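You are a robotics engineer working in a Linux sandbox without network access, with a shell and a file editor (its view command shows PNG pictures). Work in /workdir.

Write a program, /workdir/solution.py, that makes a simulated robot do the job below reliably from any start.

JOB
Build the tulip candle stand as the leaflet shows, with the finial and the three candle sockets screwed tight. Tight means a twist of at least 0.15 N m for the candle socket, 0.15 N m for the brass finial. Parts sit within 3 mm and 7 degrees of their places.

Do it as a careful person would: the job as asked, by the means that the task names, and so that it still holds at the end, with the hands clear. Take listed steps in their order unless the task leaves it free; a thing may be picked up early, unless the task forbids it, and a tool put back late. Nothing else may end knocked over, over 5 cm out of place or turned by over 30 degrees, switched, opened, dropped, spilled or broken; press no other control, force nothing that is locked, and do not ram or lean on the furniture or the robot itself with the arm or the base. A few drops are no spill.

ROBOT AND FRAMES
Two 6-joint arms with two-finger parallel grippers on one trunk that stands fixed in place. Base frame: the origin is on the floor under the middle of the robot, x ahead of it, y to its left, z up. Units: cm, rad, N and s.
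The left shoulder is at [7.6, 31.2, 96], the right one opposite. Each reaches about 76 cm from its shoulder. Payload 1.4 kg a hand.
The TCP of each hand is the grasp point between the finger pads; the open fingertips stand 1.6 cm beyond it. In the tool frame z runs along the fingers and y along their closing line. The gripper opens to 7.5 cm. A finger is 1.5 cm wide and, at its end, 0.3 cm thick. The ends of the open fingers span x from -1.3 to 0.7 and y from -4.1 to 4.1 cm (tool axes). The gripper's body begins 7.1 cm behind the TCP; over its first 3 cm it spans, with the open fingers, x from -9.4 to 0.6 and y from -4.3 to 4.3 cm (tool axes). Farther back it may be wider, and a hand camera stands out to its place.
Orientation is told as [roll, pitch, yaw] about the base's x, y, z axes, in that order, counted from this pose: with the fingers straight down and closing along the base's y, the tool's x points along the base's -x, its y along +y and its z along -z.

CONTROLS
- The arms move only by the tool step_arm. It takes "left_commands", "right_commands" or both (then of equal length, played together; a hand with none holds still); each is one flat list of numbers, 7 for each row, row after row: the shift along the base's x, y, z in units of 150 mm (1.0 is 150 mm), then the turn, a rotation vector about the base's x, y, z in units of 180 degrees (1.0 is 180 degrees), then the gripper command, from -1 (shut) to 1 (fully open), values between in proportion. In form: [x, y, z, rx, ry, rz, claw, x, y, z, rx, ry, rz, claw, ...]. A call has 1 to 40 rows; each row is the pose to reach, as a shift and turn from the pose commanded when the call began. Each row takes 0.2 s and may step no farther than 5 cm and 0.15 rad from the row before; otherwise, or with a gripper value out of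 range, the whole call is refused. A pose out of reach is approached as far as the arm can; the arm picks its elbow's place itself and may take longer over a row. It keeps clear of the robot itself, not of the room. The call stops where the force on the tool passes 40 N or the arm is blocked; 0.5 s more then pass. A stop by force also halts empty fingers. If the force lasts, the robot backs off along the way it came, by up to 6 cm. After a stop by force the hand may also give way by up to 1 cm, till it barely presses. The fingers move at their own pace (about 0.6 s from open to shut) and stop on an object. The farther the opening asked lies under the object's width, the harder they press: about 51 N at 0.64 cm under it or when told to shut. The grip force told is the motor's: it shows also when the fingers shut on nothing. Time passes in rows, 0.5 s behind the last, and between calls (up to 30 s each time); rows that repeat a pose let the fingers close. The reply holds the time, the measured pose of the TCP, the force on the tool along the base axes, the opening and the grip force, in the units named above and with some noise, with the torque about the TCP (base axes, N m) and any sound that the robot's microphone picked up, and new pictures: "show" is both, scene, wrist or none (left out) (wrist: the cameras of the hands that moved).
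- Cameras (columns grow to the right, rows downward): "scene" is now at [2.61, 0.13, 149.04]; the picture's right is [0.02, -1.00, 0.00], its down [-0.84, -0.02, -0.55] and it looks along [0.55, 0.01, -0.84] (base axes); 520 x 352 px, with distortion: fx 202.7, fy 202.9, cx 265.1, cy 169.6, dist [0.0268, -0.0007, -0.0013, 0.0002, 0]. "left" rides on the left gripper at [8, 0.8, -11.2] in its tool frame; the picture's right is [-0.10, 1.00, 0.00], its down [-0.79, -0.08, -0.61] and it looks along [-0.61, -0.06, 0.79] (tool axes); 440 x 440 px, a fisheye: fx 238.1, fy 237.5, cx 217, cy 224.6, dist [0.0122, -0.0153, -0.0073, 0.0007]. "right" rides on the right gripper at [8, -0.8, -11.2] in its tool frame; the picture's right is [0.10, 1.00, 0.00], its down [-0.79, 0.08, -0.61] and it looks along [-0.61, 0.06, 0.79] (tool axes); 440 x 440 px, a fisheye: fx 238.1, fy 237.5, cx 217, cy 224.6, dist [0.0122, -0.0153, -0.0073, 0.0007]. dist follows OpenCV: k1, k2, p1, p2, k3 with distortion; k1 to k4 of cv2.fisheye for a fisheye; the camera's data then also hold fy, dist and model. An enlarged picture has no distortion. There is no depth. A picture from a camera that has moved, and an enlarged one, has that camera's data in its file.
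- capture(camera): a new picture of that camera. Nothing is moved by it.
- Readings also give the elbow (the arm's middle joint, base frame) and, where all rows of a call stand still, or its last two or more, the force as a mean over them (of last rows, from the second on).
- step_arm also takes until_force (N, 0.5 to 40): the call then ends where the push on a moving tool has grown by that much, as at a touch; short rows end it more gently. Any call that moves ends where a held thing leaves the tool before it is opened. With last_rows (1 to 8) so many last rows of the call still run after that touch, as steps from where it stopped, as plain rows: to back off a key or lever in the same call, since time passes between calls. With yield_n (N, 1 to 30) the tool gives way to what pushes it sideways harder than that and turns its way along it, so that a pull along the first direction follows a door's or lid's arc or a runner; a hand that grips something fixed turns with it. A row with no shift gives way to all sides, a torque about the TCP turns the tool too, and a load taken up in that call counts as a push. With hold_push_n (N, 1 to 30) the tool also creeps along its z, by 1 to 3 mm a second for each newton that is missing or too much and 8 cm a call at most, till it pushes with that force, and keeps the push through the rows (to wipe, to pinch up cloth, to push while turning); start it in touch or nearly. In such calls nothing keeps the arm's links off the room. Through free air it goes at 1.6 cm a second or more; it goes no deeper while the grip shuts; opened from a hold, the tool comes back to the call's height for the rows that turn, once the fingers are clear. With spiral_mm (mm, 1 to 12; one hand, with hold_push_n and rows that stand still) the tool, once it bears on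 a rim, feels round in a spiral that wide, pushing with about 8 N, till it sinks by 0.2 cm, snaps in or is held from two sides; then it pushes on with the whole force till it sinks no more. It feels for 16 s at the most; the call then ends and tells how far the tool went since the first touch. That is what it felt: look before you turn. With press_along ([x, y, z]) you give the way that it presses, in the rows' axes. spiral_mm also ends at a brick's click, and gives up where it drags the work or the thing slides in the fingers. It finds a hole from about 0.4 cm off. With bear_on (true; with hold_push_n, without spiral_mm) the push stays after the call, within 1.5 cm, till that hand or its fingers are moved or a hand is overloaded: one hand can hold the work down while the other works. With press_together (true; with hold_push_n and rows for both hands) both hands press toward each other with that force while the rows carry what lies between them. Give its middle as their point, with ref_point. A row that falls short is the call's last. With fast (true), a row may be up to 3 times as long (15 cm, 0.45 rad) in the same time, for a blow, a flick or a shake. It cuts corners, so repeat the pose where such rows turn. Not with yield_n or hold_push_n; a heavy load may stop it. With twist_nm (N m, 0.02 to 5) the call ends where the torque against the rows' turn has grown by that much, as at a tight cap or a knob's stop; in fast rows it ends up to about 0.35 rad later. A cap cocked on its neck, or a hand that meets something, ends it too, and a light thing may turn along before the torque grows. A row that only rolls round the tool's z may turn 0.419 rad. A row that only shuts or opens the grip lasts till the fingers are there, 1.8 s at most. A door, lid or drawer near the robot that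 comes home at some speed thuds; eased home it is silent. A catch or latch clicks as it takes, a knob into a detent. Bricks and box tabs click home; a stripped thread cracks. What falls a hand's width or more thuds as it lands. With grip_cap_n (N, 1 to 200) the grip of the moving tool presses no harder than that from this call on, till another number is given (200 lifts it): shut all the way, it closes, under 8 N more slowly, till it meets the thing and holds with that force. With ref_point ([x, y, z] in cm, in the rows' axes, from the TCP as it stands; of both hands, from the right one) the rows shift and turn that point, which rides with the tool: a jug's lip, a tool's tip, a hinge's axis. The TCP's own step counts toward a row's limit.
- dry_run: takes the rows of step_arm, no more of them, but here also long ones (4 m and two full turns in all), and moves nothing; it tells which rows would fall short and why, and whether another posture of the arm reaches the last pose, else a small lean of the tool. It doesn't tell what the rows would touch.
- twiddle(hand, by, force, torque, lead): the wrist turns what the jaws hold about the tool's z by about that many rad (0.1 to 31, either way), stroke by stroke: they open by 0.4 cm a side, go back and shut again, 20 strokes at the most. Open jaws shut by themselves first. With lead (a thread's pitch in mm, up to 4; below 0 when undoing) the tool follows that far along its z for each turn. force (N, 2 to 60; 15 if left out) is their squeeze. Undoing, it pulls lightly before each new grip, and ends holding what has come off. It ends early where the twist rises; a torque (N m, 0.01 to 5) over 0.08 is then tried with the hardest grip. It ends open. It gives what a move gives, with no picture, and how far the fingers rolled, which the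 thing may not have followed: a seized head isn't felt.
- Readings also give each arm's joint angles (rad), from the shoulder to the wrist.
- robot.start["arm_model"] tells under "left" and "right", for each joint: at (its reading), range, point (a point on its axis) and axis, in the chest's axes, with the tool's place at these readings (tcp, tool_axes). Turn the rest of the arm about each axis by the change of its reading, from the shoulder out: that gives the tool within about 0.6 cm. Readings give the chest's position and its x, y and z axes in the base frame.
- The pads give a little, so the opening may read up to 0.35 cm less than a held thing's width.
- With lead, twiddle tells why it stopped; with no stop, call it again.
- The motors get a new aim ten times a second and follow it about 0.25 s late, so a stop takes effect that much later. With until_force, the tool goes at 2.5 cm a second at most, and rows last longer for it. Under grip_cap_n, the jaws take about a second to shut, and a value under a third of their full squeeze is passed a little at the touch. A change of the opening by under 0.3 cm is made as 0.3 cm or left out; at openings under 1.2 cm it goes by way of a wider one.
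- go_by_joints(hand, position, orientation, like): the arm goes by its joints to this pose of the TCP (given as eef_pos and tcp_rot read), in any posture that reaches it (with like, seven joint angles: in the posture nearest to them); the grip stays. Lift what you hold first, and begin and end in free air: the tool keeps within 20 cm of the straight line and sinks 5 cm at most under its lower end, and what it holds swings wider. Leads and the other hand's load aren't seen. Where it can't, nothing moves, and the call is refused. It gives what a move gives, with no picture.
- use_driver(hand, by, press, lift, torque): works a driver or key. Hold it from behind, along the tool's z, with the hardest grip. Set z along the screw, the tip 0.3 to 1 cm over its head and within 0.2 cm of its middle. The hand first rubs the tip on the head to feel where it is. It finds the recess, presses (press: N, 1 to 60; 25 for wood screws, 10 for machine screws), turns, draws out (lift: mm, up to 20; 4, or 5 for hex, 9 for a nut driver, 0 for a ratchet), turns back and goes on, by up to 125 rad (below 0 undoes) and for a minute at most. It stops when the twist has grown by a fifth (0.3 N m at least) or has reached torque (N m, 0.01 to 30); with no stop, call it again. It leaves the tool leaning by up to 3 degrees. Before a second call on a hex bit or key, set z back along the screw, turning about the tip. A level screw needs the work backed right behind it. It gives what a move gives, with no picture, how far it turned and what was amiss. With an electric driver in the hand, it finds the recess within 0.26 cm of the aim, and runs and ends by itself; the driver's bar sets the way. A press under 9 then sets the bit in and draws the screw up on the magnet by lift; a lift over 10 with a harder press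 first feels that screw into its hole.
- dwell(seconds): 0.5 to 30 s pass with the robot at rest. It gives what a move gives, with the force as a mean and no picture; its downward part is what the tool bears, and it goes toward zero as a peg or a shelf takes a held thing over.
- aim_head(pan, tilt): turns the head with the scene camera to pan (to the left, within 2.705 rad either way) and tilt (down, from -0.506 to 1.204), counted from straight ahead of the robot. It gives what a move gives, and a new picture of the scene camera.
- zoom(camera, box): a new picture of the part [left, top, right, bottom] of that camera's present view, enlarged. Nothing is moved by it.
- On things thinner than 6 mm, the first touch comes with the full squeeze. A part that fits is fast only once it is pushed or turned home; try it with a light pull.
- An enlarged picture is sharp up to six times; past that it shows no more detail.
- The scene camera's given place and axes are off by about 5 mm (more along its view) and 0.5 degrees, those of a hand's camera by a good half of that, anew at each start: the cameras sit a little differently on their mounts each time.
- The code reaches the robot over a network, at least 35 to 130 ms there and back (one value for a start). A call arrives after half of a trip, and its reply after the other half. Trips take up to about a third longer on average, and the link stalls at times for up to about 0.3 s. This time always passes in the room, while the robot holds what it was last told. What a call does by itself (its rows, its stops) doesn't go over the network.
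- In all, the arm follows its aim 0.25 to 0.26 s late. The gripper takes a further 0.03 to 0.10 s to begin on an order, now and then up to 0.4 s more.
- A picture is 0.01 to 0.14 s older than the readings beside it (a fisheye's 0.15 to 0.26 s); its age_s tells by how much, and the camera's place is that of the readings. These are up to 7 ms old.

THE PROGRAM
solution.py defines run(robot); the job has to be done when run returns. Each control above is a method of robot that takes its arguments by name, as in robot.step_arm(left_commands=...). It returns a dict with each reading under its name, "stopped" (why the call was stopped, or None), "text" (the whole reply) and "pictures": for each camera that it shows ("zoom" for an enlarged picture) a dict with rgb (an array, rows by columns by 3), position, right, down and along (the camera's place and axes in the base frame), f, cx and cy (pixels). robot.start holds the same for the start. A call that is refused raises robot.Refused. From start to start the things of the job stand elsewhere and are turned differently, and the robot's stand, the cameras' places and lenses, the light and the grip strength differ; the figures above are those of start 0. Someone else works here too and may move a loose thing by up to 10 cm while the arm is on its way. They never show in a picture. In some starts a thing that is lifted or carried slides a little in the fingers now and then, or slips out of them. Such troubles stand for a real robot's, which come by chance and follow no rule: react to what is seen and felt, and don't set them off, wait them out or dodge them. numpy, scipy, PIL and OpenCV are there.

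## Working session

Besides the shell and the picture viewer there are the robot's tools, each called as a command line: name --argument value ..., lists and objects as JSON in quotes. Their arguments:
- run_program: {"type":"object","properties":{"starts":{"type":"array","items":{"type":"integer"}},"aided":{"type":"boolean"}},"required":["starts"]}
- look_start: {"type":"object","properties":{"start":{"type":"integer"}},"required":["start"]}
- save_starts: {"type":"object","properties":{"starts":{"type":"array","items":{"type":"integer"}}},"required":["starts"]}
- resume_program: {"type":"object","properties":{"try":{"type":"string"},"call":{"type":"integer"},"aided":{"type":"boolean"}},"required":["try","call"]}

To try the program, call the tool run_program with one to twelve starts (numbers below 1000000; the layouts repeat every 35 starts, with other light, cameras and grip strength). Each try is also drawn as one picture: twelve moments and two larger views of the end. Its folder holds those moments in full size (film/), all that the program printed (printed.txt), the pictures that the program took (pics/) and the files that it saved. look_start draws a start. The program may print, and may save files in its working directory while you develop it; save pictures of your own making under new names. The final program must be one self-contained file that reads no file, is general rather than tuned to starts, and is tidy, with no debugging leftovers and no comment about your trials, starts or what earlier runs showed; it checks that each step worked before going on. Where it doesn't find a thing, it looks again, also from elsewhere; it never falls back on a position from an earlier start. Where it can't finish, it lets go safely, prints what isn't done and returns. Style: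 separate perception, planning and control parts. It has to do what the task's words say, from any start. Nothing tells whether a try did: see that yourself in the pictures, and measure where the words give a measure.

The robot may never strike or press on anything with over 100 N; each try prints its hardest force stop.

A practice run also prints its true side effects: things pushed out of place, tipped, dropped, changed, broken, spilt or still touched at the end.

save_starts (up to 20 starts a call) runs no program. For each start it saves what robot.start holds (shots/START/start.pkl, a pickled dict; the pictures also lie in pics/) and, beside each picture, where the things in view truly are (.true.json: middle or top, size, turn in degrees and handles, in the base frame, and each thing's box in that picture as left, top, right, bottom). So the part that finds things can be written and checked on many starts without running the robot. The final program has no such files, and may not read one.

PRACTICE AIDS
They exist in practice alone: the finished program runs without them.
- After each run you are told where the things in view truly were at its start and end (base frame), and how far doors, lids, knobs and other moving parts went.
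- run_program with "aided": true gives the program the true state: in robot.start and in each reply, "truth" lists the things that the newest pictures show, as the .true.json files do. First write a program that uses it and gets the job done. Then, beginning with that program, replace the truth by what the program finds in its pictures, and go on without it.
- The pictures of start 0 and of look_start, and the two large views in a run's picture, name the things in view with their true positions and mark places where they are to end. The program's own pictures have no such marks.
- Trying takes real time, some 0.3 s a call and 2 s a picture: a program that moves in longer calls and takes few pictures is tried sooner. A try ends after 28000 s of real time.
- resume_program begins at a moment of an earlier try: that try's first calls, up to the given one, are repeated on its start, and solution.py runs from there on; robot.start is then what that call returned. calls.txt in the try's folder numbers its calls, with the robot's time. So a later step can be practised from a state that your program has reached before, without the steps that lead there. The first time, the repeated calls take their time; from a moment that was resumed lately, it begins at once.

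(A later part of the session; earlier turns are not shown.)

```bash
cd /workdir; cat src/30_estimate.py src/35_fit.py
```

```text
# =====================================================================================
# Perception: one joint estimate of where the cameras, the hands and the parts are
# =====================================================================================

def spread(shift, lean, height=None, yaw=None):
    """Standard deviations of a pose, from centimetres and degrees."""
    return np.array([shift, shift, shift if height is None else height,
                     lean * DEG, lean * DEG, (lean if yaw is None else yaw) * DEG])


class Estimate:
    """A Gaussian over all the small corrections that the frames need."""

    def __init__(self):
        self.mean, self.cov = np.zeros(0), np.zeros((0, 0))

    def add(self, deviations):
        block = slice(len(self.mean), len(self.mean) + len(deviations))
        self.mean = np.r_[self.mean, np.zeros(len(deviations))]
        self.cov = block_diag(self.cov, np.diag(np.square(deviations)))
        return block

    def restart(self, block, deviations, rows=None):
        """Makes a block zero: a new unknown, or one that follows from the others by rows."""
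        change = np.eye(len(self.mean))
        change[block] = 0 if rows is None else rows
        self.cov = change @ self.cov @ change.T
        self.mean = self.mean.copy()
        self.mean[block] = 0
        self.loosen(block, deviations)

    def loosen(self, block, deviations):
        self.cov = self.cov.copy()
        self.cov[block, block] += np.diag(np.square(deviations))

    def save(self):
        return self.mean, self.cov

    def restore(self, saved):
        self.mean, self.cov = saved

    def correct(self, errors, rows, prior=None):
        """One Gauss-Newton step that brings weighted errors, with their slopes, to terms with a prior."""
        mean, cov = prior or self.save()
        information = rows.T @ rows
        pull = information @ (self.mean - mean) - rows.T @ errors
        cov = np.linalg.solve(np.eye(len(mean)) + cov @ information, cov)
        self.cov = (cov + cov.T) / 2
        self.mean = mean + self.cov @ pull


class Anchor:
    """A pose that is taken as given."""

    def __init__(self, estimate, at=None, shape=None):
        self.estimate, self.shape = estimate, shape
        self.at = np.eye(4) if at is None else at

    def slope(self):
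        return np.zeros((6, len(self.estimate.mean)))


class Frame:
    """An uncertain pose relative to a parent; with a shape it is a body."""

    def __init__(self, parent, nominal, deviations, shape=None):
        self.estimate, self.parent, self.nominal, self.shape = parent.estimate, parent, nominal, shape
        self.block = self.estimate.add(deviations)

    @property
    def local(self):
        return nudged(self.nominal, self.estimate.mean[self.block])

    @property
    def at(self):
        return self.parent.at @ self.local

    def slope(self):
        """How the frame's twist, in the base's axes, depends on the estimate."""
        above = self.parent.at
        rows = lever(above[:3, :3] @ self.local[:3, 3]) @ self.parent.slope()
        rows[:, self.block] += both(above[:3, :3])
        return rows

    def seen_from(self, other):
        """The pose in another frame, and its slope in that frame's axes."""
        here, there = self.at, other.at
        return inv(there) @ here, both(there[:3, :3].T) @ (self.slope() - lever(here[:3, 3] - there[:3, 3]) @ other.slope())

    def doubt(self, other):
        """Standard deviations of the pose in another frame."""
        rows = self.seen_from(other)[1]
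        return np.sqrt(np.maximum(np.sum(rows @ self.estimate.cov * rows, axis=1), 0))

    def put(self, parent, nominal, deviations):
        """Forgets where the frame was."""
        self.parent, self.nominal = parent, nominal
        self.estimate.restart(self.block, deviations)

    def attach(self, parent, deviations, keep=np.eye(6)):
        """Lets the frame ride on another parent from where it is now; keep maps the doubt that it takes along."""
        nominal, rows = self.seen_from(parent)
        self.parent, self.nominal = parent, nominal
        self.estimate.restart(self.block, deviations, keep @ rows)

    def loosen(self, deviations):
        self.estimate.loosen(self.block, deviations)

# =====================================================================================
# Perception: pictures, and the fit of shapes to the edges in them
# =====================================================================================

def camera_pose(data):
    return pose(data['position'], square_up(np.array([data['right'], data['down'], data['along']], float).T))


class Lens:
    """How a camera, given as a frame, maps points to pixels."""

    def __init__(self, data, camera):
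        self.camera = camera
        self.size = np.array(data['rgb'].shape[1::-1])
        self.focal = np.array([data['f'], data.get('fy', data['f'])], float)
        self.centre = np.array([data['cx'], data['cy']], float)
        self.model, self.dist = data.get('model'), data.get('dist')

    def lens(self, points):
        """Pixels of points given in the camera's axes."""
        if self.model == 'fisheye':
            off = np.maximum(np.hypot(points[:, 0], points[:, 1]), 1e-9)
            angle = np.arctan2(off, points[:, 2])
            square = np.minimum(angle, 1.2) ** 2
            gain = angle * (1 + sum(k * square ** (i + 1) for i, k in enumerate(self.dist))) / off
            return points[:, :2] * gain[:, None] * self.focal + self.centre
        flat = points[:, :2] / np.maximum(points[:, 2:], 1e-3)
        if self.model is not None:
            k1, k2, p1, p2, k3 = self.dist
            x, y = flat.T
            square = np.minimum(x * x + y * y, 4)
            flat = flat * (1 + square * (k1 + square * (k2 + square * k3)))[:, None] + np.c_[
                2 * p1 * x * y + p2 * (square + 2 * x * x), p1 * (square + 2 * y * y) + 2 * p2 * x * y]
        return flat * self.focal + self.centre

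    def project(self, points):
        return self.lens(apply(inv(self.camera.at), np.atleast_2d(points)))

    def slopes(self, points):
        """Pixels of the points, and how they move with the points (n x 2 x 3)."""
        nearby = self.project(np.vstack([points + 1e-3 * e for e in (0, X, Y, Z)])).reshape(4, -1, 2)
        return nearby[0], np.moveaxis(nearby[1:] - nearby[0], 0, 2) * 1e3

    def rays(self, pixels):
        """Directions of sight of pixels."""
        pixels = np.atleast_2d(pixels)
        flat = (pixels - self.centre) / self.focal

        def direction():
            if self.model != 'fisheye':
                return np.c_[flat, np.ones(len(flat))]
            angle = np.maximum(np.linalg.norm(flat, axis=1, keepdims=True), 1e-9)
            return np.c_[flat * np.sin(angle) / angle, np.cos(angle)]

        for _ in range(6):
            flat = flat + 0.9 * (pixels - self.lens(direction())) / self.focal
        return unit(direction() @ self.camera.at[:3, :3].T)

    def on_level(self, pixels, height):
        """Where the sight lines of pixels meet a level plane."""
        eye, rays = self.camera.at[:3, 3], self.rays(pixels)
        return eye + rays * ((height - eye[2]) / np.minimum(rays[:, 2:], -1e-3))

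    def inside(self, pixels, margin=3):
        within = np.all((pixels > margin) & (pixels < self.size - 1 - margin), axis=1)
        if self.model == 'fisheye':
            within &= np.linalg.norm((pixels - self.centre) / self.focal, axis=1) < 1.0
        return within


class Picture(Lens):
    """One picture, with the edges in it."""

    BINS = 8

    def __init__(self, data, camera):
        super().__init__(data, camera)
        self.rgb = np.ascontiguousarray(data['rgb'])
        tone = cv2.GaussianBlur(np.sqrt(self.rgb.astype(np.float32) + 12), (0, 0), 0.9)
        self.slope = [cv2.Sobel(tone, cv2.CV_32F, *order, ksize=3) / 8 for order in ((1, 0), (0, 1))]
        self.grain = max(0.02, float(np.percentile(np.sqrt(sum(g ** 2 for g in self.slope).sum(axis=2)), 30)))
        self.maps = {}

    @staticmethod
    def sample(image, pixels):
        shape = pixels.shape[:-1]
        flat = pixels.reshape(shape[0], -1, 2).astype(np.float32)
        values = cv2.remap(image, flat, None, cv2.INTER_LINEAR, borderMode=cv2.BORDER_REPLICATE)
        return values.reshape(shape + image.shape[2:])

    @cached_property
    def tints(self):
        """How much each pixel has the colour of each material, with the table's wood as the reference."""
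        red, green, blue = cv2.split(np.log(cv2.GaussianBlur(self.rgb.astype(np.float32), (0, 0), 0.7) + 10))
        light = green - np.percentile(green, 92)
        warmth = red - blue
        warmth = warmth - np.percentile(warmth[light > -0.35], 75)
        ruby, pale = ramp(red - green, 0.45, 0.7), ramp(light, -0.9, -0.5)
        tints = {'ruby': ruby, 'brass': ramp(warmth + 1.3 * np.maximum(light + 0.03, 0), 0.15, 0.4) * (1 - ruby),
                 'wax': pale * np.exp(-((warmth + 0.08) / 0.11) ** 2),
                 'tray': ramp(light, -1.3, -1.0) * ramp(-warmth, 0.15, 0.23)}
        return {name: tint.astype(np.float32) for name, tint in tints.items()}

    def changes(self, earlier):
        """The pixels near which something has come or gone since an earlier picture from the same place."""
        grid = np.stack(np.meshgrid(*map(np.arange, self.size)), axis=2).reshape(-1, 2)
        pixels = earlier.project(self.camera.at[:3, 3] + self.rays(grid)).reshape(*self.size[::-1], 2)
        now, then = (np.log(cv2.GaussianBlur(rgb.astype(np.float32), (0, 0), 1.5) + 20)
                     for rgb in (self.rgb, self.sample(earlier.rgb, pixels)))
        change = np.abs(now - then - cv2.blur(now - then, (41, 41))).max(axis=2)
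        return cv2.dilate((change > 0.1).astype(np.uint8), np.ones((13, 13), np.uint8))

    def salience(self, strength):
        return strength ** 2 / (strength ** 2 + (2.5 * self.grain + 0.08) ** 2)

    def edges_across(self, pixels, normals, reach, keep=5):
        """For each pixel the edges that cross its normal within reach: their offsets and their worth."""
        steps = np.arange(-math.ceil(reach) - 1, math.ceil(reach) + 2)
        tangents = normals[:, ::-1] * (-1, 1)
        grid = (pixels[:, None, None] + steps[None, :, None, None] * normals[:, None, None]
                + np.array([-1.5, 0, 1.5])[None, None, :, None] * tangents[:, None, None])
        gx, gy = (self.sample(g, grid).mean(axis=2) for g in self.slope)
        across = np.linalg.norm(gx * normals[:, None, :1] + gy * normals[:, None, 1:], axis=2)
        along = np.linalg.norm(gx * tangents[:, None, :1] + gy * tangents[:, None, 1:], axis=2)
        before, here, after = across[:, :-2], across[:, 1:-1], across[:, 2:]
        square_on = (here ** 2 / (here ** 2 + along[:, 1:-1] ** 2 + 1e-9)) ** 5
        worth = self.salience(here) * square_on * (0.6 + 0.4 * here / (across.max(axis=1, keepdims=True) + 1e-9))
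        worth = worth * ((here > before) & (here >= after))
        offsets = steps[1:-1] + np.clip(0.5 * (after - before) / np.maximum(2 * here - before - after, 1e-6), -1, 1)
        best = np.argsort(-worth, axis=1)[:, :keep]
        return np.take_along_axis(offsets, best, 1), np.take_along_axis(worth, best, 1)

    def edge_maps(self, slack):
        """For each direction, how much more edge lies within slack pixels than is usual thereabouts."""
        if slack not in self.maps:
            gx, gy = self.slope
            xx, yy, xy = (gx * gx).sum(axis=2), (gy * gy).sum(axis=2), (gx * gy).sum(axis=2)
            size, angle = np.sqrt(xx + yy), 0.5 * np.arctan2(2 * xy, xx - yy)
            ridge = self.salience(size) * (size >= 0.8 * cv2.dilate(size, np.ones((3, 3), np.uint8)))
            maps = []
            for k in range(self.BINS):
                one = (ridge * np.cos(angle - k * math.pi / self.BINS) ** 12).astype(np.float32)
                one = cv2.dilate(one, cv2.getStructuringElement(cv2.MORPH_ELLIPSE, (2 * slack - 1,) * 2))
                one = cv2.GaussianBlur(one, (0, 0), 0.4 + 0.4 * slack)
                maps.append(one - 0.6 * cv2.blur(one, (10 * slack + 11,) * 2))
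            self.maps[slack] = np.array(maps)
        return self.maps[slack]


class Sighting:
    """The edge points of one body that one picture should show."""

    def __init__(self, picture, body, blockers, most=500):
        self.picture, self.body = picture, body
        at, eye = body.at, picture.camera.at[:3, 3]
        points, tangents, outward, outline, shows, colour = body.shape.edges(apply(inv(at), eye))
        index = np.flatnonzero(shows & picture.inside(picture.project(apply(at, points))))
        self.wanted, self.framed = np.count_nonzero(shows), len(index)
        spacing = body.shape.spacing * max(1.0, len(index) / (2 * most))
        if len(index) > 2 * most:
            index = index[np.linspace(0, len(index) - 1, 2 * most).astype(int)]
        lifted = apply(at, points + 0.03 * outward)
        for other in dict.fromkeys([body, *blockers]):
            back = inv(other.at)
            index = index[~other.shape.hides(apply(back, eye), apply(back, lifted[index]))]
        pixels, slope = picture.slopes(apply(at, points[index]))
        along = np.einsum('nij,nj->ni', slope, tangents[index] @ at[:3, :3].T)
        normals = unit(along)[:, ::-1] * (-1, 1)
        outward = np.einsum('nij,nj->ni', slope, outward[index] @ at[:3, :3].T)
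        self.normals = normals * np.where(np.sum(normals * outward, axis=1, keepdims=True) < 0, -1, 1)
        self.points, self.pixels = points[index], pixels
        self.outline, self.colour = outline[index], colour[index]
        self.weights = np.where(self.outline, 1.0, 0.6) * np.minimum(np.linalg.norm(along, axis=1) * spacing / 3, 1)
        self.scale = float(np.median(np.linalg.norm(slope, axis=2))) if len(index) else 1.0
        self.offsets = self.worth = None

    def __len__(self):
        return len(self.points)

    def search(self, reach):
        self.offsets, self.worth = self.picture.edges_across(self.pixels, self.normals, reach)

    def misses(self, pixels, tolerance):
        """How far the likeliest edge lies from each point, and how much it counts."""
        gaps = self.offsets - np.sum((pixels - self.pixels) * self.normals, axis=1, keepdims=True)
        likely = self.worth / (1 + (gaps / tolerance) ** 2) ** 2
        best = np.argmax(likely, axis=1)[:, None]
        return np.take_along_axis(gaps, best, 1)[:, 0], np.take_along_axis(likely, best, 1)[:, 0]

    def support(self, tolerance=2.5):
        """The share of the expected edges that the picture does show."""
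        if len(self) < 6:
            return 0.0
        self.search(2 * tolerance)
        return float(np.sum(self.misses(self.pixels, tolerance)[1] * self.weights) / np.sum(self.weights))

    def edge_scores(self, pixels, slack):
        """For each of some sets of pixels that the points might take, how much edge of the right direction lies there."""
        picture = self.picture
        x, y = np.moveaxis(np.clip(np.round(pixels), 0, picture.size - 1).astype(int), 2, 0)
        bins = np.round(np.arctan2(*self.normals.T[::-1]) / math.pi * picture.BINS).astype(int) % picture.BINS
        return picture.edge_maps(slack)[bins, y, x] @ self.weights / self.weights.sum()

    def contrast(self, tint, shifts):
        """How much more of a tint lies just inside the outline than just outside, for each shift in pixels."""
        pixels, step = self.pixels[self.outline] + shifts[:, None], 2 * self.normals[self.outline]
        tint = self.picture.tints[tint]
        return np.mean(Picture.sample(tint, pixels - step) - Picture.sample(tint, pixels + step), axis=1)

    def motion(self):
        """Present pixels of the points, their slopes by the body's twist, and that twist's by the estimate."""
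        body, camera = self.body.at, self.picture.camera.at
        points = apply(body, self.points)
        pixels, slope = self.picture.slopes(points)
        by_twist = np.concatenate([slope, np.cross((points - body[:3, 3])[:, None], slope)], 2)
        return pixels, by_twist, self.body.slope() - lever(body[:3, 3] - camera[:3, 3]) @ self.picture.camera.slope()

    def doubt(self):
        """By how many pixels the points are uncertain."""
        _, by_twist, rows = self.motion()
        cov = rows @ self.body.estimate.cov @ rows.T
        return math.sqrt(max(0.0, np.mean(np.sum(by_twist @ cov * by_twist, axis=(1, 2)))))


class Fit:
    """Corrects the estimate until the bodies' edges lie on those in the pictures."""

    def __init__(self, estimate, pictures, bodies, blockers):
        self.estimate, self.pictures, self.bodies, self.blockers = estimate, pictures, bodies, blockers
        self.prior = estimate.save()

    def sighting(self, picture, body, most=400):
        return Sighting(picture, body, self.blockers, most)

    def undo(self):
        self.estimate.restore(self.prior)

    @staticmethod
    def condensed(errors, by_twist, rows):
        """The same least-squares term in six rows."""
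        basis, triangle = np.linalg.qr(by_twist)
        return basis.T @ errors, triangle @ rows

    def step(self, terms, prior):
        if terms:
            errors, rows = zip(*terms)
            self.estimate.correct(np.concatenate(errors), np.vstack(rows), prior)

    def refine(self, tolerances=(5, 3, 2, 1.5), views=None, prior=None):
        views = views or [(picture, body) for picture in self.pictures for body in self.bodies]
        for tolerance in tolerances:
            sightings = [s for s in (self.sighting(*view) for view in views) if len(s) >= 6]
            views = [(s.picture, s.body) for s in sightings]
            for s in sightings:
                s.search(2 * tolerance + 1)
            for _ in range(3):
                terms = []
                for s in sightings:
                    pixels, by_twist, rows = s.motion()
                    gaps, likely = s.misses(pixels, tolerance)
                    share = min(1.0, 100 / np.sum(s.weights))
                    noise = math.hypot(0.5 * tolerance, s.body.shape.error * s.scale)
                    weight = np.sqrt(likely * s.weights * share) / noise
                    across = np.einsum('ni,nij->nj', s.normals, by_twist)
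                    terms.append(self.condensed(-gaps * weight, across * weight[:, None], rows))
                self.step(terms, prior or self.prior)
        return self

    def slide(self, picture, bodies, reach, turns=(0.0,), scales=(1.0,)):
        """Finds where in the picture, within reach pixels, the bodies' edges fit best, and moves them there."""
        sightings = [s for s in (self.sighting(picture, body, 200) for body in bodies) if len(s) >= 6]
        if not sightings:
            return self
        pixels = np.vstack([s.pixels for s in sightings])
        normals = np.vstack([s.normals for s in sightings])
        weights = np.concatenate([s.weights for s in sightings])
        middle, best = pixels.mean(axis=0), (-np.inf, None)
        slack = 2 if np.ptp(pixels, axis=0).max() < 220 else 3
        span = int(reach) // slack * slack
        margin = span + 40
        maps = np.pad(picture.edge_maps(slack), ((0, 0), (margin, margin), (margin, margin)))
        steps = np.arange(-span, span + 1, slack)
        nearness = 1 - 0.15 * np.add.outer(steps ** 2, steps ** 2) / max(span, 1) ** 2
        for turn in turns:
            bins = np.round((np.arctan2(normals[:, 1], normals[:, 0]) + turn) / math.pi * picture.BINS).astype(int)
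            for scale in scales:
                matrix = scale * rot(Z * turn)[:2, :2]
                moved = np.clip(np.round((pixels - middle) @ matrix.T + middle), -39, picture.size + 38)
                total = 0
                for (x, y), k, weight in zip(moved.astype(int) + margin, bins % picture.BINS, weights):
                    total = total + weight * maps[k, y - span:y + span + 1:slack, x - span:x + span + 1:slack]
                total = total * nearness
                row, column = np.unravel_index(np.argmax(total), total.shape)
                if total[row, column] > best[0]:
                    best = total[row, column], (matrix, np.array([steps[column], steps[row]]))
        matrix, shift = best[1]
        before = self.estimate.save()
        for _ in range(3):
            terms = []
            for s in sightings:
                now, by_twist, rows = s.motion()
                weight = math.sqrt(3 / len(pixels)) / slack
                errors = now - ((s.pixels - middle) @ matrix.T + middle + shift)
                terms.append(self.condensed(errors.ravel() * weight, by_twist.reshape(-1, 6) * weight, rows))
            self.step(terms, before)
        return self

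    def seek(self, picture, bodies):
        """Finds bodies, all together, in a picture in which they are too uncertain to be refined at once."""
        sightings = [s for s in (self.sighting(picture, body, 150) for body in bodies) if len(s) >= 12]
        doubt = np.median([s.doubt() for s in sightings]) if sightings else 0
        if doubt > 2:
            bodies, pixels = [s.body for s in sightings], np.vstack([s.pixels for s in sightings])
            warp = min(0.03, 0.5 * doubt / np.sqrt(np.sum(pixels.var(axis=0))))
            wide = doubt > 10
            self.slide(picture, bodies, min(3 * doubt + 4, 150), (0, -warp, warp) if wide else (0.0,),
                       (1, 1 - 1.5 * warp, 1 + 1.5 * warp) if wide else (1.0,))
            self.refine((5, 3), [(picture, body) for body in bodies], self.estimate.save())

    def run(self, groups):
        """Finds group after group of bodies in each picture, then fits them all together."""
        for picture in self.pictures:
            for group in groups:
                self.seek(picture, group)
        return self.refine()

    def promising(self, body, twists, count=5):
        """Those few of many twists of a body, from where it was expected, that put its edges nearest to edges in the pictures."""
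        local = nudged(body.nominal, self.prior[0][body.block])
        scores, places = np.zeros(len(twists)), []
        for picture in self.pictures:
            sighting = self.sighting(picture, body, 60)
            turned = np.einsum('nij,mj->nmi', Rotation.from_rotvec(twists[:, 3:]).as_matrix(), sighting.points @ local[:3, :3].T)
            points = apply(body.parent.at, turned + (local[:3, 3] + twists[:, :3])[:, None])
            if len(sighting):
                pixels = picture.project(points.reshape(-1, 3)).reshape(len(twists), -1, 2)
                scores += sighting.edge_scores(pixels, 3) * sighting.weights.sum()
                places.append(points)
        chosen = []
        while places and len(chosen) < count and np.isfinite(scores).any():
            chosen.append(np.argmax(scores))
            scores[np.linalg.norm(places[0] - places[0][chosen[-1]], axis=2).max(axis=1) < 0.35] = -np.inf
        return twists[chosen]

    def retry(self, body, twists):
        """Fits again from other starting poses of a body, and keeps what the pictures bear out best."""
        best = self.support([body]) + 0.03, self.estimate.save()
        views = [(picture, body) for picture in self.pictures]
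        mean, cov = self.estimate.save()
        for twist in twists:
            start, wide, prior = mean.copy(), cov.copy(), self.prior[1].copy()
            start[body.block] = self.prior[0][body.block] + twist
            prior[body.block, body.block] += np.outer(twist, twist)
            wide[body.block, body.block] += prior[body.block, body.block]
            self.estimate.restore((start, wide))
            self.refine((8, 5, 3), views, (start, wide))
            if self.support([body]) > best[0] - 0.05:
                self.refine((3, 2, 1.5), prior=(self.prior[0], prior))
                best = max(best, (self.support([body]), self.estimate.save()), key=lambda option: option[0])
        self.estimate.restore(best[1])
        return self

    def support(self, bodies, pictures=None):
        """The share of some bodies' expected edges that the pictures show."""
        sightings = [self.sighting(picture, body) for picture in pictures or self.pictures for body in bodies]
        return sum(s.support() * len(s) for s in sightings) / max(sum(len(s) for s in sightings), 1)
```

```bash
cd /workdir; cat src/37_find.py src/40_eyes.py
```

```text
# =====================================================================================
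# Perception: the table, and the search for parts on it
# =====================================================================================

class Layout:
    """A map of the trays, and of the stretch of table that they span."""

    CELL, CORNER, SIZE = 0.5, np.array([10.0, -80.0]), (160, 320)

    def __init__(self, outlines):
        corners = np.round([cv2.boxPoints(box) for box in outlines]).astype(np.int32)
        self.trays = sorted((self.CORNER + self.CELL * np.array(box[0][::-1]) for box in outlines), key=lambda at: -at[1])
        self.on_tray, self.within = self.depth(corners), self.depth([cv2.convexHull(np.vstack(corners))])

    @classmethod
    def outlines(cls, picture, level):
        """The rectangles, in cells, of the two largest patches in a picture that look like trays."""
        cells = np.stack(np.meshgrid(*map(np.arange, cls.SIZE), indexing='ij'), axis=2).reshape(-1, 2)
        pixels = picture.project(np.c_[cls.CORNER + cls.CELL * cells, np.full(len(cells), level + 1.0)])
        grey = (Picture.sample(picture.tints['tray'], pixels.reshape(*cls.SIZE, 2)) > 0.6).astype(np.uint8)
        grey = cv2.morphologyEx(grey, cv2.MORPH_OPEN, np.ones((2, 2), np.uint8))
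        patches = cv2.findContours(grey, cv2.RETR_EXTERNAL, cv2.CHAIN_APPROX_SIMPLE)[0]
        boxes = [cv2.minAreaRect(patch) for patch in sorted(patches, key=cv2.contourArea, reverse=True)]
        return [box for box in boxes if 18 < min(box[1]) * cls.CELL and max(box[1]) * cls.CELL < 42
                and 28 < cls.CORNER[0] + box[0][1] * cls.CELL < 66][:2]

    @classmethod
    def depth(cls, polygons):
        """How far each cell lies within some polygons; outside of them it is below zero."""
        mask = cv2.fillPoly(np.zeros(cls.SIZE, np.uint8), list(polygons), 1)
        return cls.CELL * (cv2.distanceTransform(mask, cv2.DIST_L2, 5) - cv2.distanceTransform(1 - mask, cv2.DIST_L2, 5))

    def lookup(self, values, points):
        cells = np.round((np.asarray(points)[..., :2] - self.CORNER) / self.CELL)
        cells = np.clip(cells, 0, np.array(self.SIZE) - 1).astype(int)
        return values[cells[..., 0], cells[..., 1]]

    def ground(self, points):
        """How high above the table a thing stands at these points."""
        return TRAY_FLOOR * ramp(self.lookup(self.on_tray, points), -1.0, 1.0)

    def room(self, points):
        """How far these points are from the trays and from where the table may end."""
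        return np.minimum(-self.lookup(self.on_tray, points), self.lookup(self.within, points) + 3.0)


class Match:
    """A place where a picture seems to show a part of some kind in one of its ways to rest."""

    def __init__(self, camera, kind, rest, place, score):
        self.camera, self.kind, self.rest, self.at, self.score = camera, kind, rest, shifted(rest, place), score

    def gap(self, part):
        """How far, seen from above, it lies from a part."""
        mine, other = (apply(thing.at, np.c_[thing.kind.bulk[:, :2], thing.kind.bulk[:, 3:].mean(axis=1)])[:, :2]
                       for thing in (self, part))
        apart = np.linalg.norm(mine[:, None] - other, axis=2) - self.kind.bulk[:, 2:3] - part.kind.bulk[:, 2]
        return apart.min()


def uncovered(picture, parts):
    """The pixels that none of these parts takes up."""
    mask = np.ones(picture.size[::-1], np.uint8)
    rim = np.array([heading(k * math.pi / 6) for k in range(12)])
    for part in parts:
        for x, y, radius, low, high in part.kind.bulk:
            corners = np.vstack([(x, y, z) + (radius + 0.25) * rim for z in (low, high + 0.25)])
            pixels = picture.project(apply(part.at, corners))
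            if picture.inside(pixels, -100).all():
                cv2.fillConvexPoly(mask, cv2.convexHull(np.round(pixels).astype(np.int32)), 0)
    return mask


def search(picture, mask, kind, rests, shape, layout, level):
    """The places on the table where a kind, resting in one of some ways, fits the edges and tints in a mask of a picture."""
    tint = cv2.blur(picture.tints[kind.tint], (5, 5)) * mask
    rows, columns = np.nonzero(tint[::2, ::2] > 0.3)
    seeds, eye = 2.0 * np.c_[columns, rows], picture.camera.at[:3, 3]
    found = []
    for rest in rests if len(seeds) else ():
        mark = apply(rest, kind.mark)
        spots = picture.on_level(seeds, level + TRAY_FLOOR + mark[2])
        spots = picture.on_level(seeds, level + layout.ground(spots - mark)[:, None] + mark[2])
        usable = np.flatnonzero((layout.lookup(layout.within, spots - mark) > -14) & picture.inside(seeds))
        cells = np.floor(spots[usable, :2] / (0.11 * (eye[2] - level))).astype(int) @ (1000, 1)
        for cell in np.unique(cells):
            members = usable[cells == cell]
            centre = spots[members].mean(axis=0)
            sighting = Sighting(picture, Anchor(None, shifted(rest, centre - mark), shape), [], 50)
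            if len(members) < 4 or sighting.framed < 0.9 * sighting.wanted or sighting.outline.sum() < 8:
                continue
            shifts = seeds[members] - picture.project(centre)
            scores = sighting.edge_scores(sighting.pixels + shifts[:, None], 2) + 0.5 * sighting.contrast(kind.tint, shifts)
            found += [Match(picture.camera, kind, rest, spots[members[i]] - mark, scores[i])
                      for i in np.argsort(-scores)[:12:3] if scores[i] > kind.likeness]
    return found

# =====================================================================================
# Perception: looking at the parts
# =====================================================================================

CLEAR = 0.33


class Part(Frame):
    """A part of the stand. Its parent is the table, the hand that holds it or the part that it sits on."""

    def __init__(self, kind, table):
        super().__init__(table, np.eye(4), np.zeros(6), kind.stored)
        self.kind, self.seat, self.rest = kind, None, np.eye(4)

    @property
    def yaw(self):
        """The azimuth that tells how the part is turned; a round part that stands has none."""
        return azimuth_of(self.at[:3, 2]) if is_lying(self.at) else azimuth_of(self.at[:3, 0]) * (not self.kind.round)

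    @property
    def middle(self):
        return apply(self.at, self.kind.middle)

    def slips(self, amounts):
        """Twists of the held part, from rows of how far it slides along the pads, swings between them and spins."""
        axes = self.local[:3, :3]
        grip = axes @ self.kind.grip_point
        turns = np.outer(amounts[:, 2], Y) + np.outer(amounts[:, 3] * (not self.kind.round), axes[:, 2])
        return np.c_[amounts[:, :2] @ (X, Z) + grip - Rotation.from_rotvec(turns).apply(grip), turns]

    def big_slips(self, count=4000):
        """Many twists by which the held part may have slipped, from small to large."""
        random = np.random.default_rng(0)
        return self.slips(random.laplace(size=(count, 4)) * (0.25, 0.25, 5 * DEG, 6 * DEG))

    def allow_slip(self, shift, angle):
        """Lets the held part have slipped a little."""
        twists = self.slips(np.diag([shift, shift, angle, angle]))
        self.loosen(np.r_[0, 0.01, 0, np.array([0.3, 0.1, 0.3]) * DEG])
        self.estimate.cov[self.block, self.block] += twists.T @ twists

    def centre_in_hand(self):
        """Takes into account that the pads hold the gripped axis midway between them and along their faces."""
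        for _ in range(2):
            local = self.local
            reach, axis = local[:3, :3] @ self.kind.grip_point, local[:3, 2]
            rows = np.zeros((2, len(self.estimate.mean)))
            rows[0, self.block] = lever(reach)[1] / 0.025
            rows[1, self.block] = np.r_[0, 0, 0, np.cross(axis, Y)] / (0.7 * DEG)
            self.estimate.correct(np.array([(local[1, 3] + reach[1]) / 0.025, axis[1] / (0.7 * DEG)]), rows)


class Seat:
    """Where a kind of part belongs on another part, and how far above that it begins to enter."""

    def __init__(self, kind, parent, local, entry):
        self.kind, self.parent, self.local, self.entry = kind, parent, local, entry
        self.part, self.done = None, False

    @property
    def at(self):
        return self.parent.at @ self.local

    def miss(self, part):
        """The twist by which a part is off this seat, in the seat's axes; a round part has no turn to be off by."""
        relative = inv(self.at) @ part.at
        turn = turn_between(Z, relative[:3, 2]) if part.kind.round else relative[:3, :3]
        return np.r_[relative[:3, 3], rotvec(turn)]

    def holds(self, part, rise=0.0):
        """Whether a part is seen to sit here, at most a rise too high."""
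        miss = self.miss(part)
        return np.hypot(*miss[:2]) < 0.32 and miss[2] < rise + 0.28 and np.linalg.norm(miss[3:]) < 6 * DEG

    def fill(self, part):
        if part is not None:
            part.seat = self
        elif self.part is not None:
            self.part.seat, self.done = None, False
        self.part = part


class Eyes:
    """The cameras, and what has been seen with them."""

    def __init__(self, link, estimate, arms):
        self.link, self.estimate, self.arms = link, estimate, arms
        self.table = Frame(Anchor(estimate), upright((0, 0, 74.0)), spread(0, 0.02, 0.4, 0))
        self.lens = link.robot.start['pictures']['scene']
        self.camera = Frame(Anchor(estimate, camera_pose(self.lens)), np.eye(4), spread(0.6, 0.7, 0.9))
        self.parts, self.holders, self.doubts, self.first_views = [], [], [], {}
        self.lost = [Part(kind, self.table) for kinds in LOOK_ALIKES for kind in kinds for _ in range(kind.count)]
        self.foot, self.layout = self.lost[0], None

    @property
    def level(self):
        return self.table.at[2, 3]

    @property
    def stand(self):
        """The foot and what is mounted on it."""
        return [part for part in self.parts if part is self.foot or part.seat]

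    @property
    def loose(self):
        return [part for part in self.parts if part.parent is self.table and part is not self.foot]

    def near(self, point, radius):
        """The parts at rest that reach into a ball."""
        return [part for part in self.parts
                if part.parent not in self.arms and np.linalg.norm(part.middle - point) < radius + part.kind.size]

    def picture(self, arm, data):
        if arm:
            arm.update(camera_pose(data) @ inv(arm.camera.nominal), arm.joints)
        else:
            self.camera.parent.at = camera_pose(data)
        return Picture(data, (arm or self).camera)

    def whole(self, arm):
        """A picture by an arm's camera or, with None, by the head's."""
        name = arm.side if arm else 'scene'
        return self.picture(arm, self.link.call('capture', camera=name)['pictures'][name])

    def zoom(self, arm, centre, radius):
        """An enlarged picture round a point."""
        owner = arm or self
        whole = Lens(owner.lens, owner.camera)
        pixel = whole.project(centre)[0]
        half = max(radius * whole.focal[0] / np.linalg.norm(centre - owner.camera.at[:3, 3]), whole.size[1] / 12)
        half = np.minimum(half * whole.size / whole.size[1], whole.size / 2)
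        pixel = np.clip(pixel, half, whole.size - half)
        box = [int(round(v)) for v in (*(pixel - half), *(pixel + half))]
        return self.picture(arm, self.link.call('zoom', camera=arm.side if arm else 'scene', box=box)['pictures']['zoom'])

    def fit(self, pictures, bodies):
        """Fits bodies to pictures: first all that is at rest as a whole, then the hands, their loads and the rest one by one."""
        riding = [body for body in bodies if body in self.arms or body.parent in self.arms]
        resting = [body for body in bodies if body not in riding]
        groups = [resting] + [[body] for body in riding + resting * (len(resting) > 1)]
        return Fit(self.estimate, pictures, bodies, [*self.arms, *self.parts]).run(groups)

    def look(self, arms, centre, radius):
        """Takes a picture round a point with the arm at work, and one with an arm that watches, and fits what is there.

        Where the watcher's picture does not fit, its pose is sought more widely; if that fails too it is left out.
        """
        bodies = [arms[0], *filter(None, [arms[0].held]), *self.near(centre, radius)]
        pictures = [self.zoom(arm, centre, radius) for arm in arms]
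        for doubt in (0, 0.5) * (len(arms) - 1):
            arms[1].loosen(doubt)
            fit = self.fit(pictures, bodies)
            if fit.support(bodies[1:], pictures[1:]) > CLEAR:
                return fit
            fit.undo()
        return self.fit(pictures[:1], bodies)

    def map_table(self, pan, tilt):
        """Turns the head and maps the trays; tells whether both are in view."""
        picture = self.picture(None, self.link.call('aim_head', pan=pan, tilt=tilt)['pictures']['scene'])
        outlines = Layout.outlines(picture, self.level)
        self.layout, self.first_views = Layout(outlines) if len(outlines) == 2 else None, {}
        return self.layout is not None

    def lose(self, part):
        """Gives up what is known of a part's place."""
        if part.seat:
            part.seat.fill(None)
        self.parts.remove(part)
        self.lost.append(part)

    def doubt(self, part):
        """Notes that a part could not be taken where and as it seemed to be."""
        self.doubts.append((part.kind, part.at))

    def trust(self, match):
        """A match's score, lessened for each time that it has misled."""
        count = sum(kind is match.kind and is_lying(at) == is_lying(match.at) and np.linalg.norm((at - match.at)[:2, 3]) < 2
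                    for kind, at in self.doubts)
        return match.score * 0.6 ** count * (count < 3)

    def adopt(self, part, match):
        """Takes a lost part to rest on the table or a tray, where the line of sight to a match comes down."""
        at, camera, lying = match.at, match.camera, is_lying(match.at)
        if part is self.foot:
            at = at @ upright((0, 0, 0), THIRD * round(wrap(part.yaw - azimuth_of(at[:3, 0])) / THIRD))
        sight = at[:3, 3] - camera.at[:3, 3]
        edge = abs(self.layout.lookup(self.layout.on_tray, at[:3, 3])) < 2.5
        keep = np.diag([1.0, 1, 0, 0, 0, 1])
        keep[:2, 2] = -sight[:2] / sight[2]
        part.put(camera, inv(camera.at) @ at, np.zeros(6))
        part.attach(self.table, spread(0.5, 2 if lying else 0.2, 0.3 if edge else 0.1 if lying else 0.03,
                                       0.1 if part.kind.round and not lying else 6), keep)
        part.nominal[2, 3] = self.layout.ground(at[:3, 3]) + match.rest[2, 3]
        part.rest, part.shape = match.rest, part.kind.shape if lying else part.kind.stored
        self.lost.remove(part)
        self.parts.append(part)

    def find(self, views, kinds):
        """Gives the lost parts of some look-alike kinds those free places that, all in all, match them best.

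        Each view is a picture, and a mask of where in it a part may have fallen.
        """
        lost, matches, places = [part for part in self.lost if part.kind in kinds], [], []
        for kind in dict.fromkeys(part.kind for part in lost):
            for picture, fresh in views:
                free = uncovered(picture, self.parts)
                matches += search(picture, free, kind, kind.rests, kind.stored, self.layout, self.level)
                matches += search(picture, free * fresh, kind, kind.falls, kind.shape, self.layout, self.level)
        for match in sorted(matches, key=self.trust, reverse=True):
            if self.trust(match) and all(match.gap(other) > -0.3 for other in self.loose):
                place = next((place for place in places if match.gap(place[0]) < -0.3), None)
                (places if place is None else place).append([match] if place is None else match)
        options = [[next((match for match in place if match.kind is part.kind), None) for place in places] for part in lost]
        scores = np.array([[self.trust(match) if match else 0 for match in row] for row in options])
        for i, j in zip(*linear_sum_assignment(scores.reshape(len(lost), len(places)), maximize=True)):
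            if options[i][j]:
                self.adopt(lost[i], options[i][j])

    def search_all(self, arm, views, groups=LOOK_ALIKES):
        """Searches views by one camera for lost parts, and keeps those whose edges bear them out, if need be from close."""
        known = list(self.parts)
        for kinds in groups:
            self.find(views, kinds)
        found = [part for part in self.parts if part not in known]
        overall = self.fit([picture for picture, _ in views], found)
        for part in found:
            close = arm or is_lying(part.at)
            fit = self.fit([self.zoom(arm, part.middle, 1.6 * part.kind.size)], [part]) if close else overall
            if fit.support([part]) < CLEAR + 0.07 * bool(close):
                self.doubt(part)
                self.lose(part)

    def search_with(self, arm, kind):
        """Searches what an arm's camera sees for a kind."""
        picture = self.whole(arm)
        tint = picture.tints[kind.tint]
        stands_out = cv2.blur(tint, (5, 5)) > cv2.blur(tint, (41, 41)) + 0.15
        self.search_all(arm, [(picture, stands_out)], [kinds for kinds in LOOK_ALIKES if kind in kinds])

    def survey(self):
        """Finds the stand and all loose parts anew with the head's camera."""
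        places = [np.mean(self.layout.trays, axis=0), *self.layout.trays]
        pictures = [self.zoom(None, np.r_[place, self.level + 3], 20) for place in places]
        for part in self.loose:
            self.lose(part)
        if self.foot in self.parts:
            self.foot.loosen(spread(4, 0, 0, 3))
            fit = self.fit(pictures[:1], self.stand)
            if fit.support([self.foot]) < CLEAR:
                fit.undo()
                self.lose(self.foot)
        views = [(picture, picture.changes(self.first_views.setdefault(i, picture))) for i, picture in enumerate(pictures)]
        self.search_all(None, views)

    def missing(self):
        """The glasses of the stand that the head's camera does not see on it."""
        self.foot.loosen(spread(0.5, 0, 0, 1))
        fit = self.fit([self.zoom(None, self.foot.at[:3, 3] + 16 * Z, 15)], self.stand)
        return [part for part in self.stand if part.kind is GLASS and fit.support([part]) < 0.2]
```

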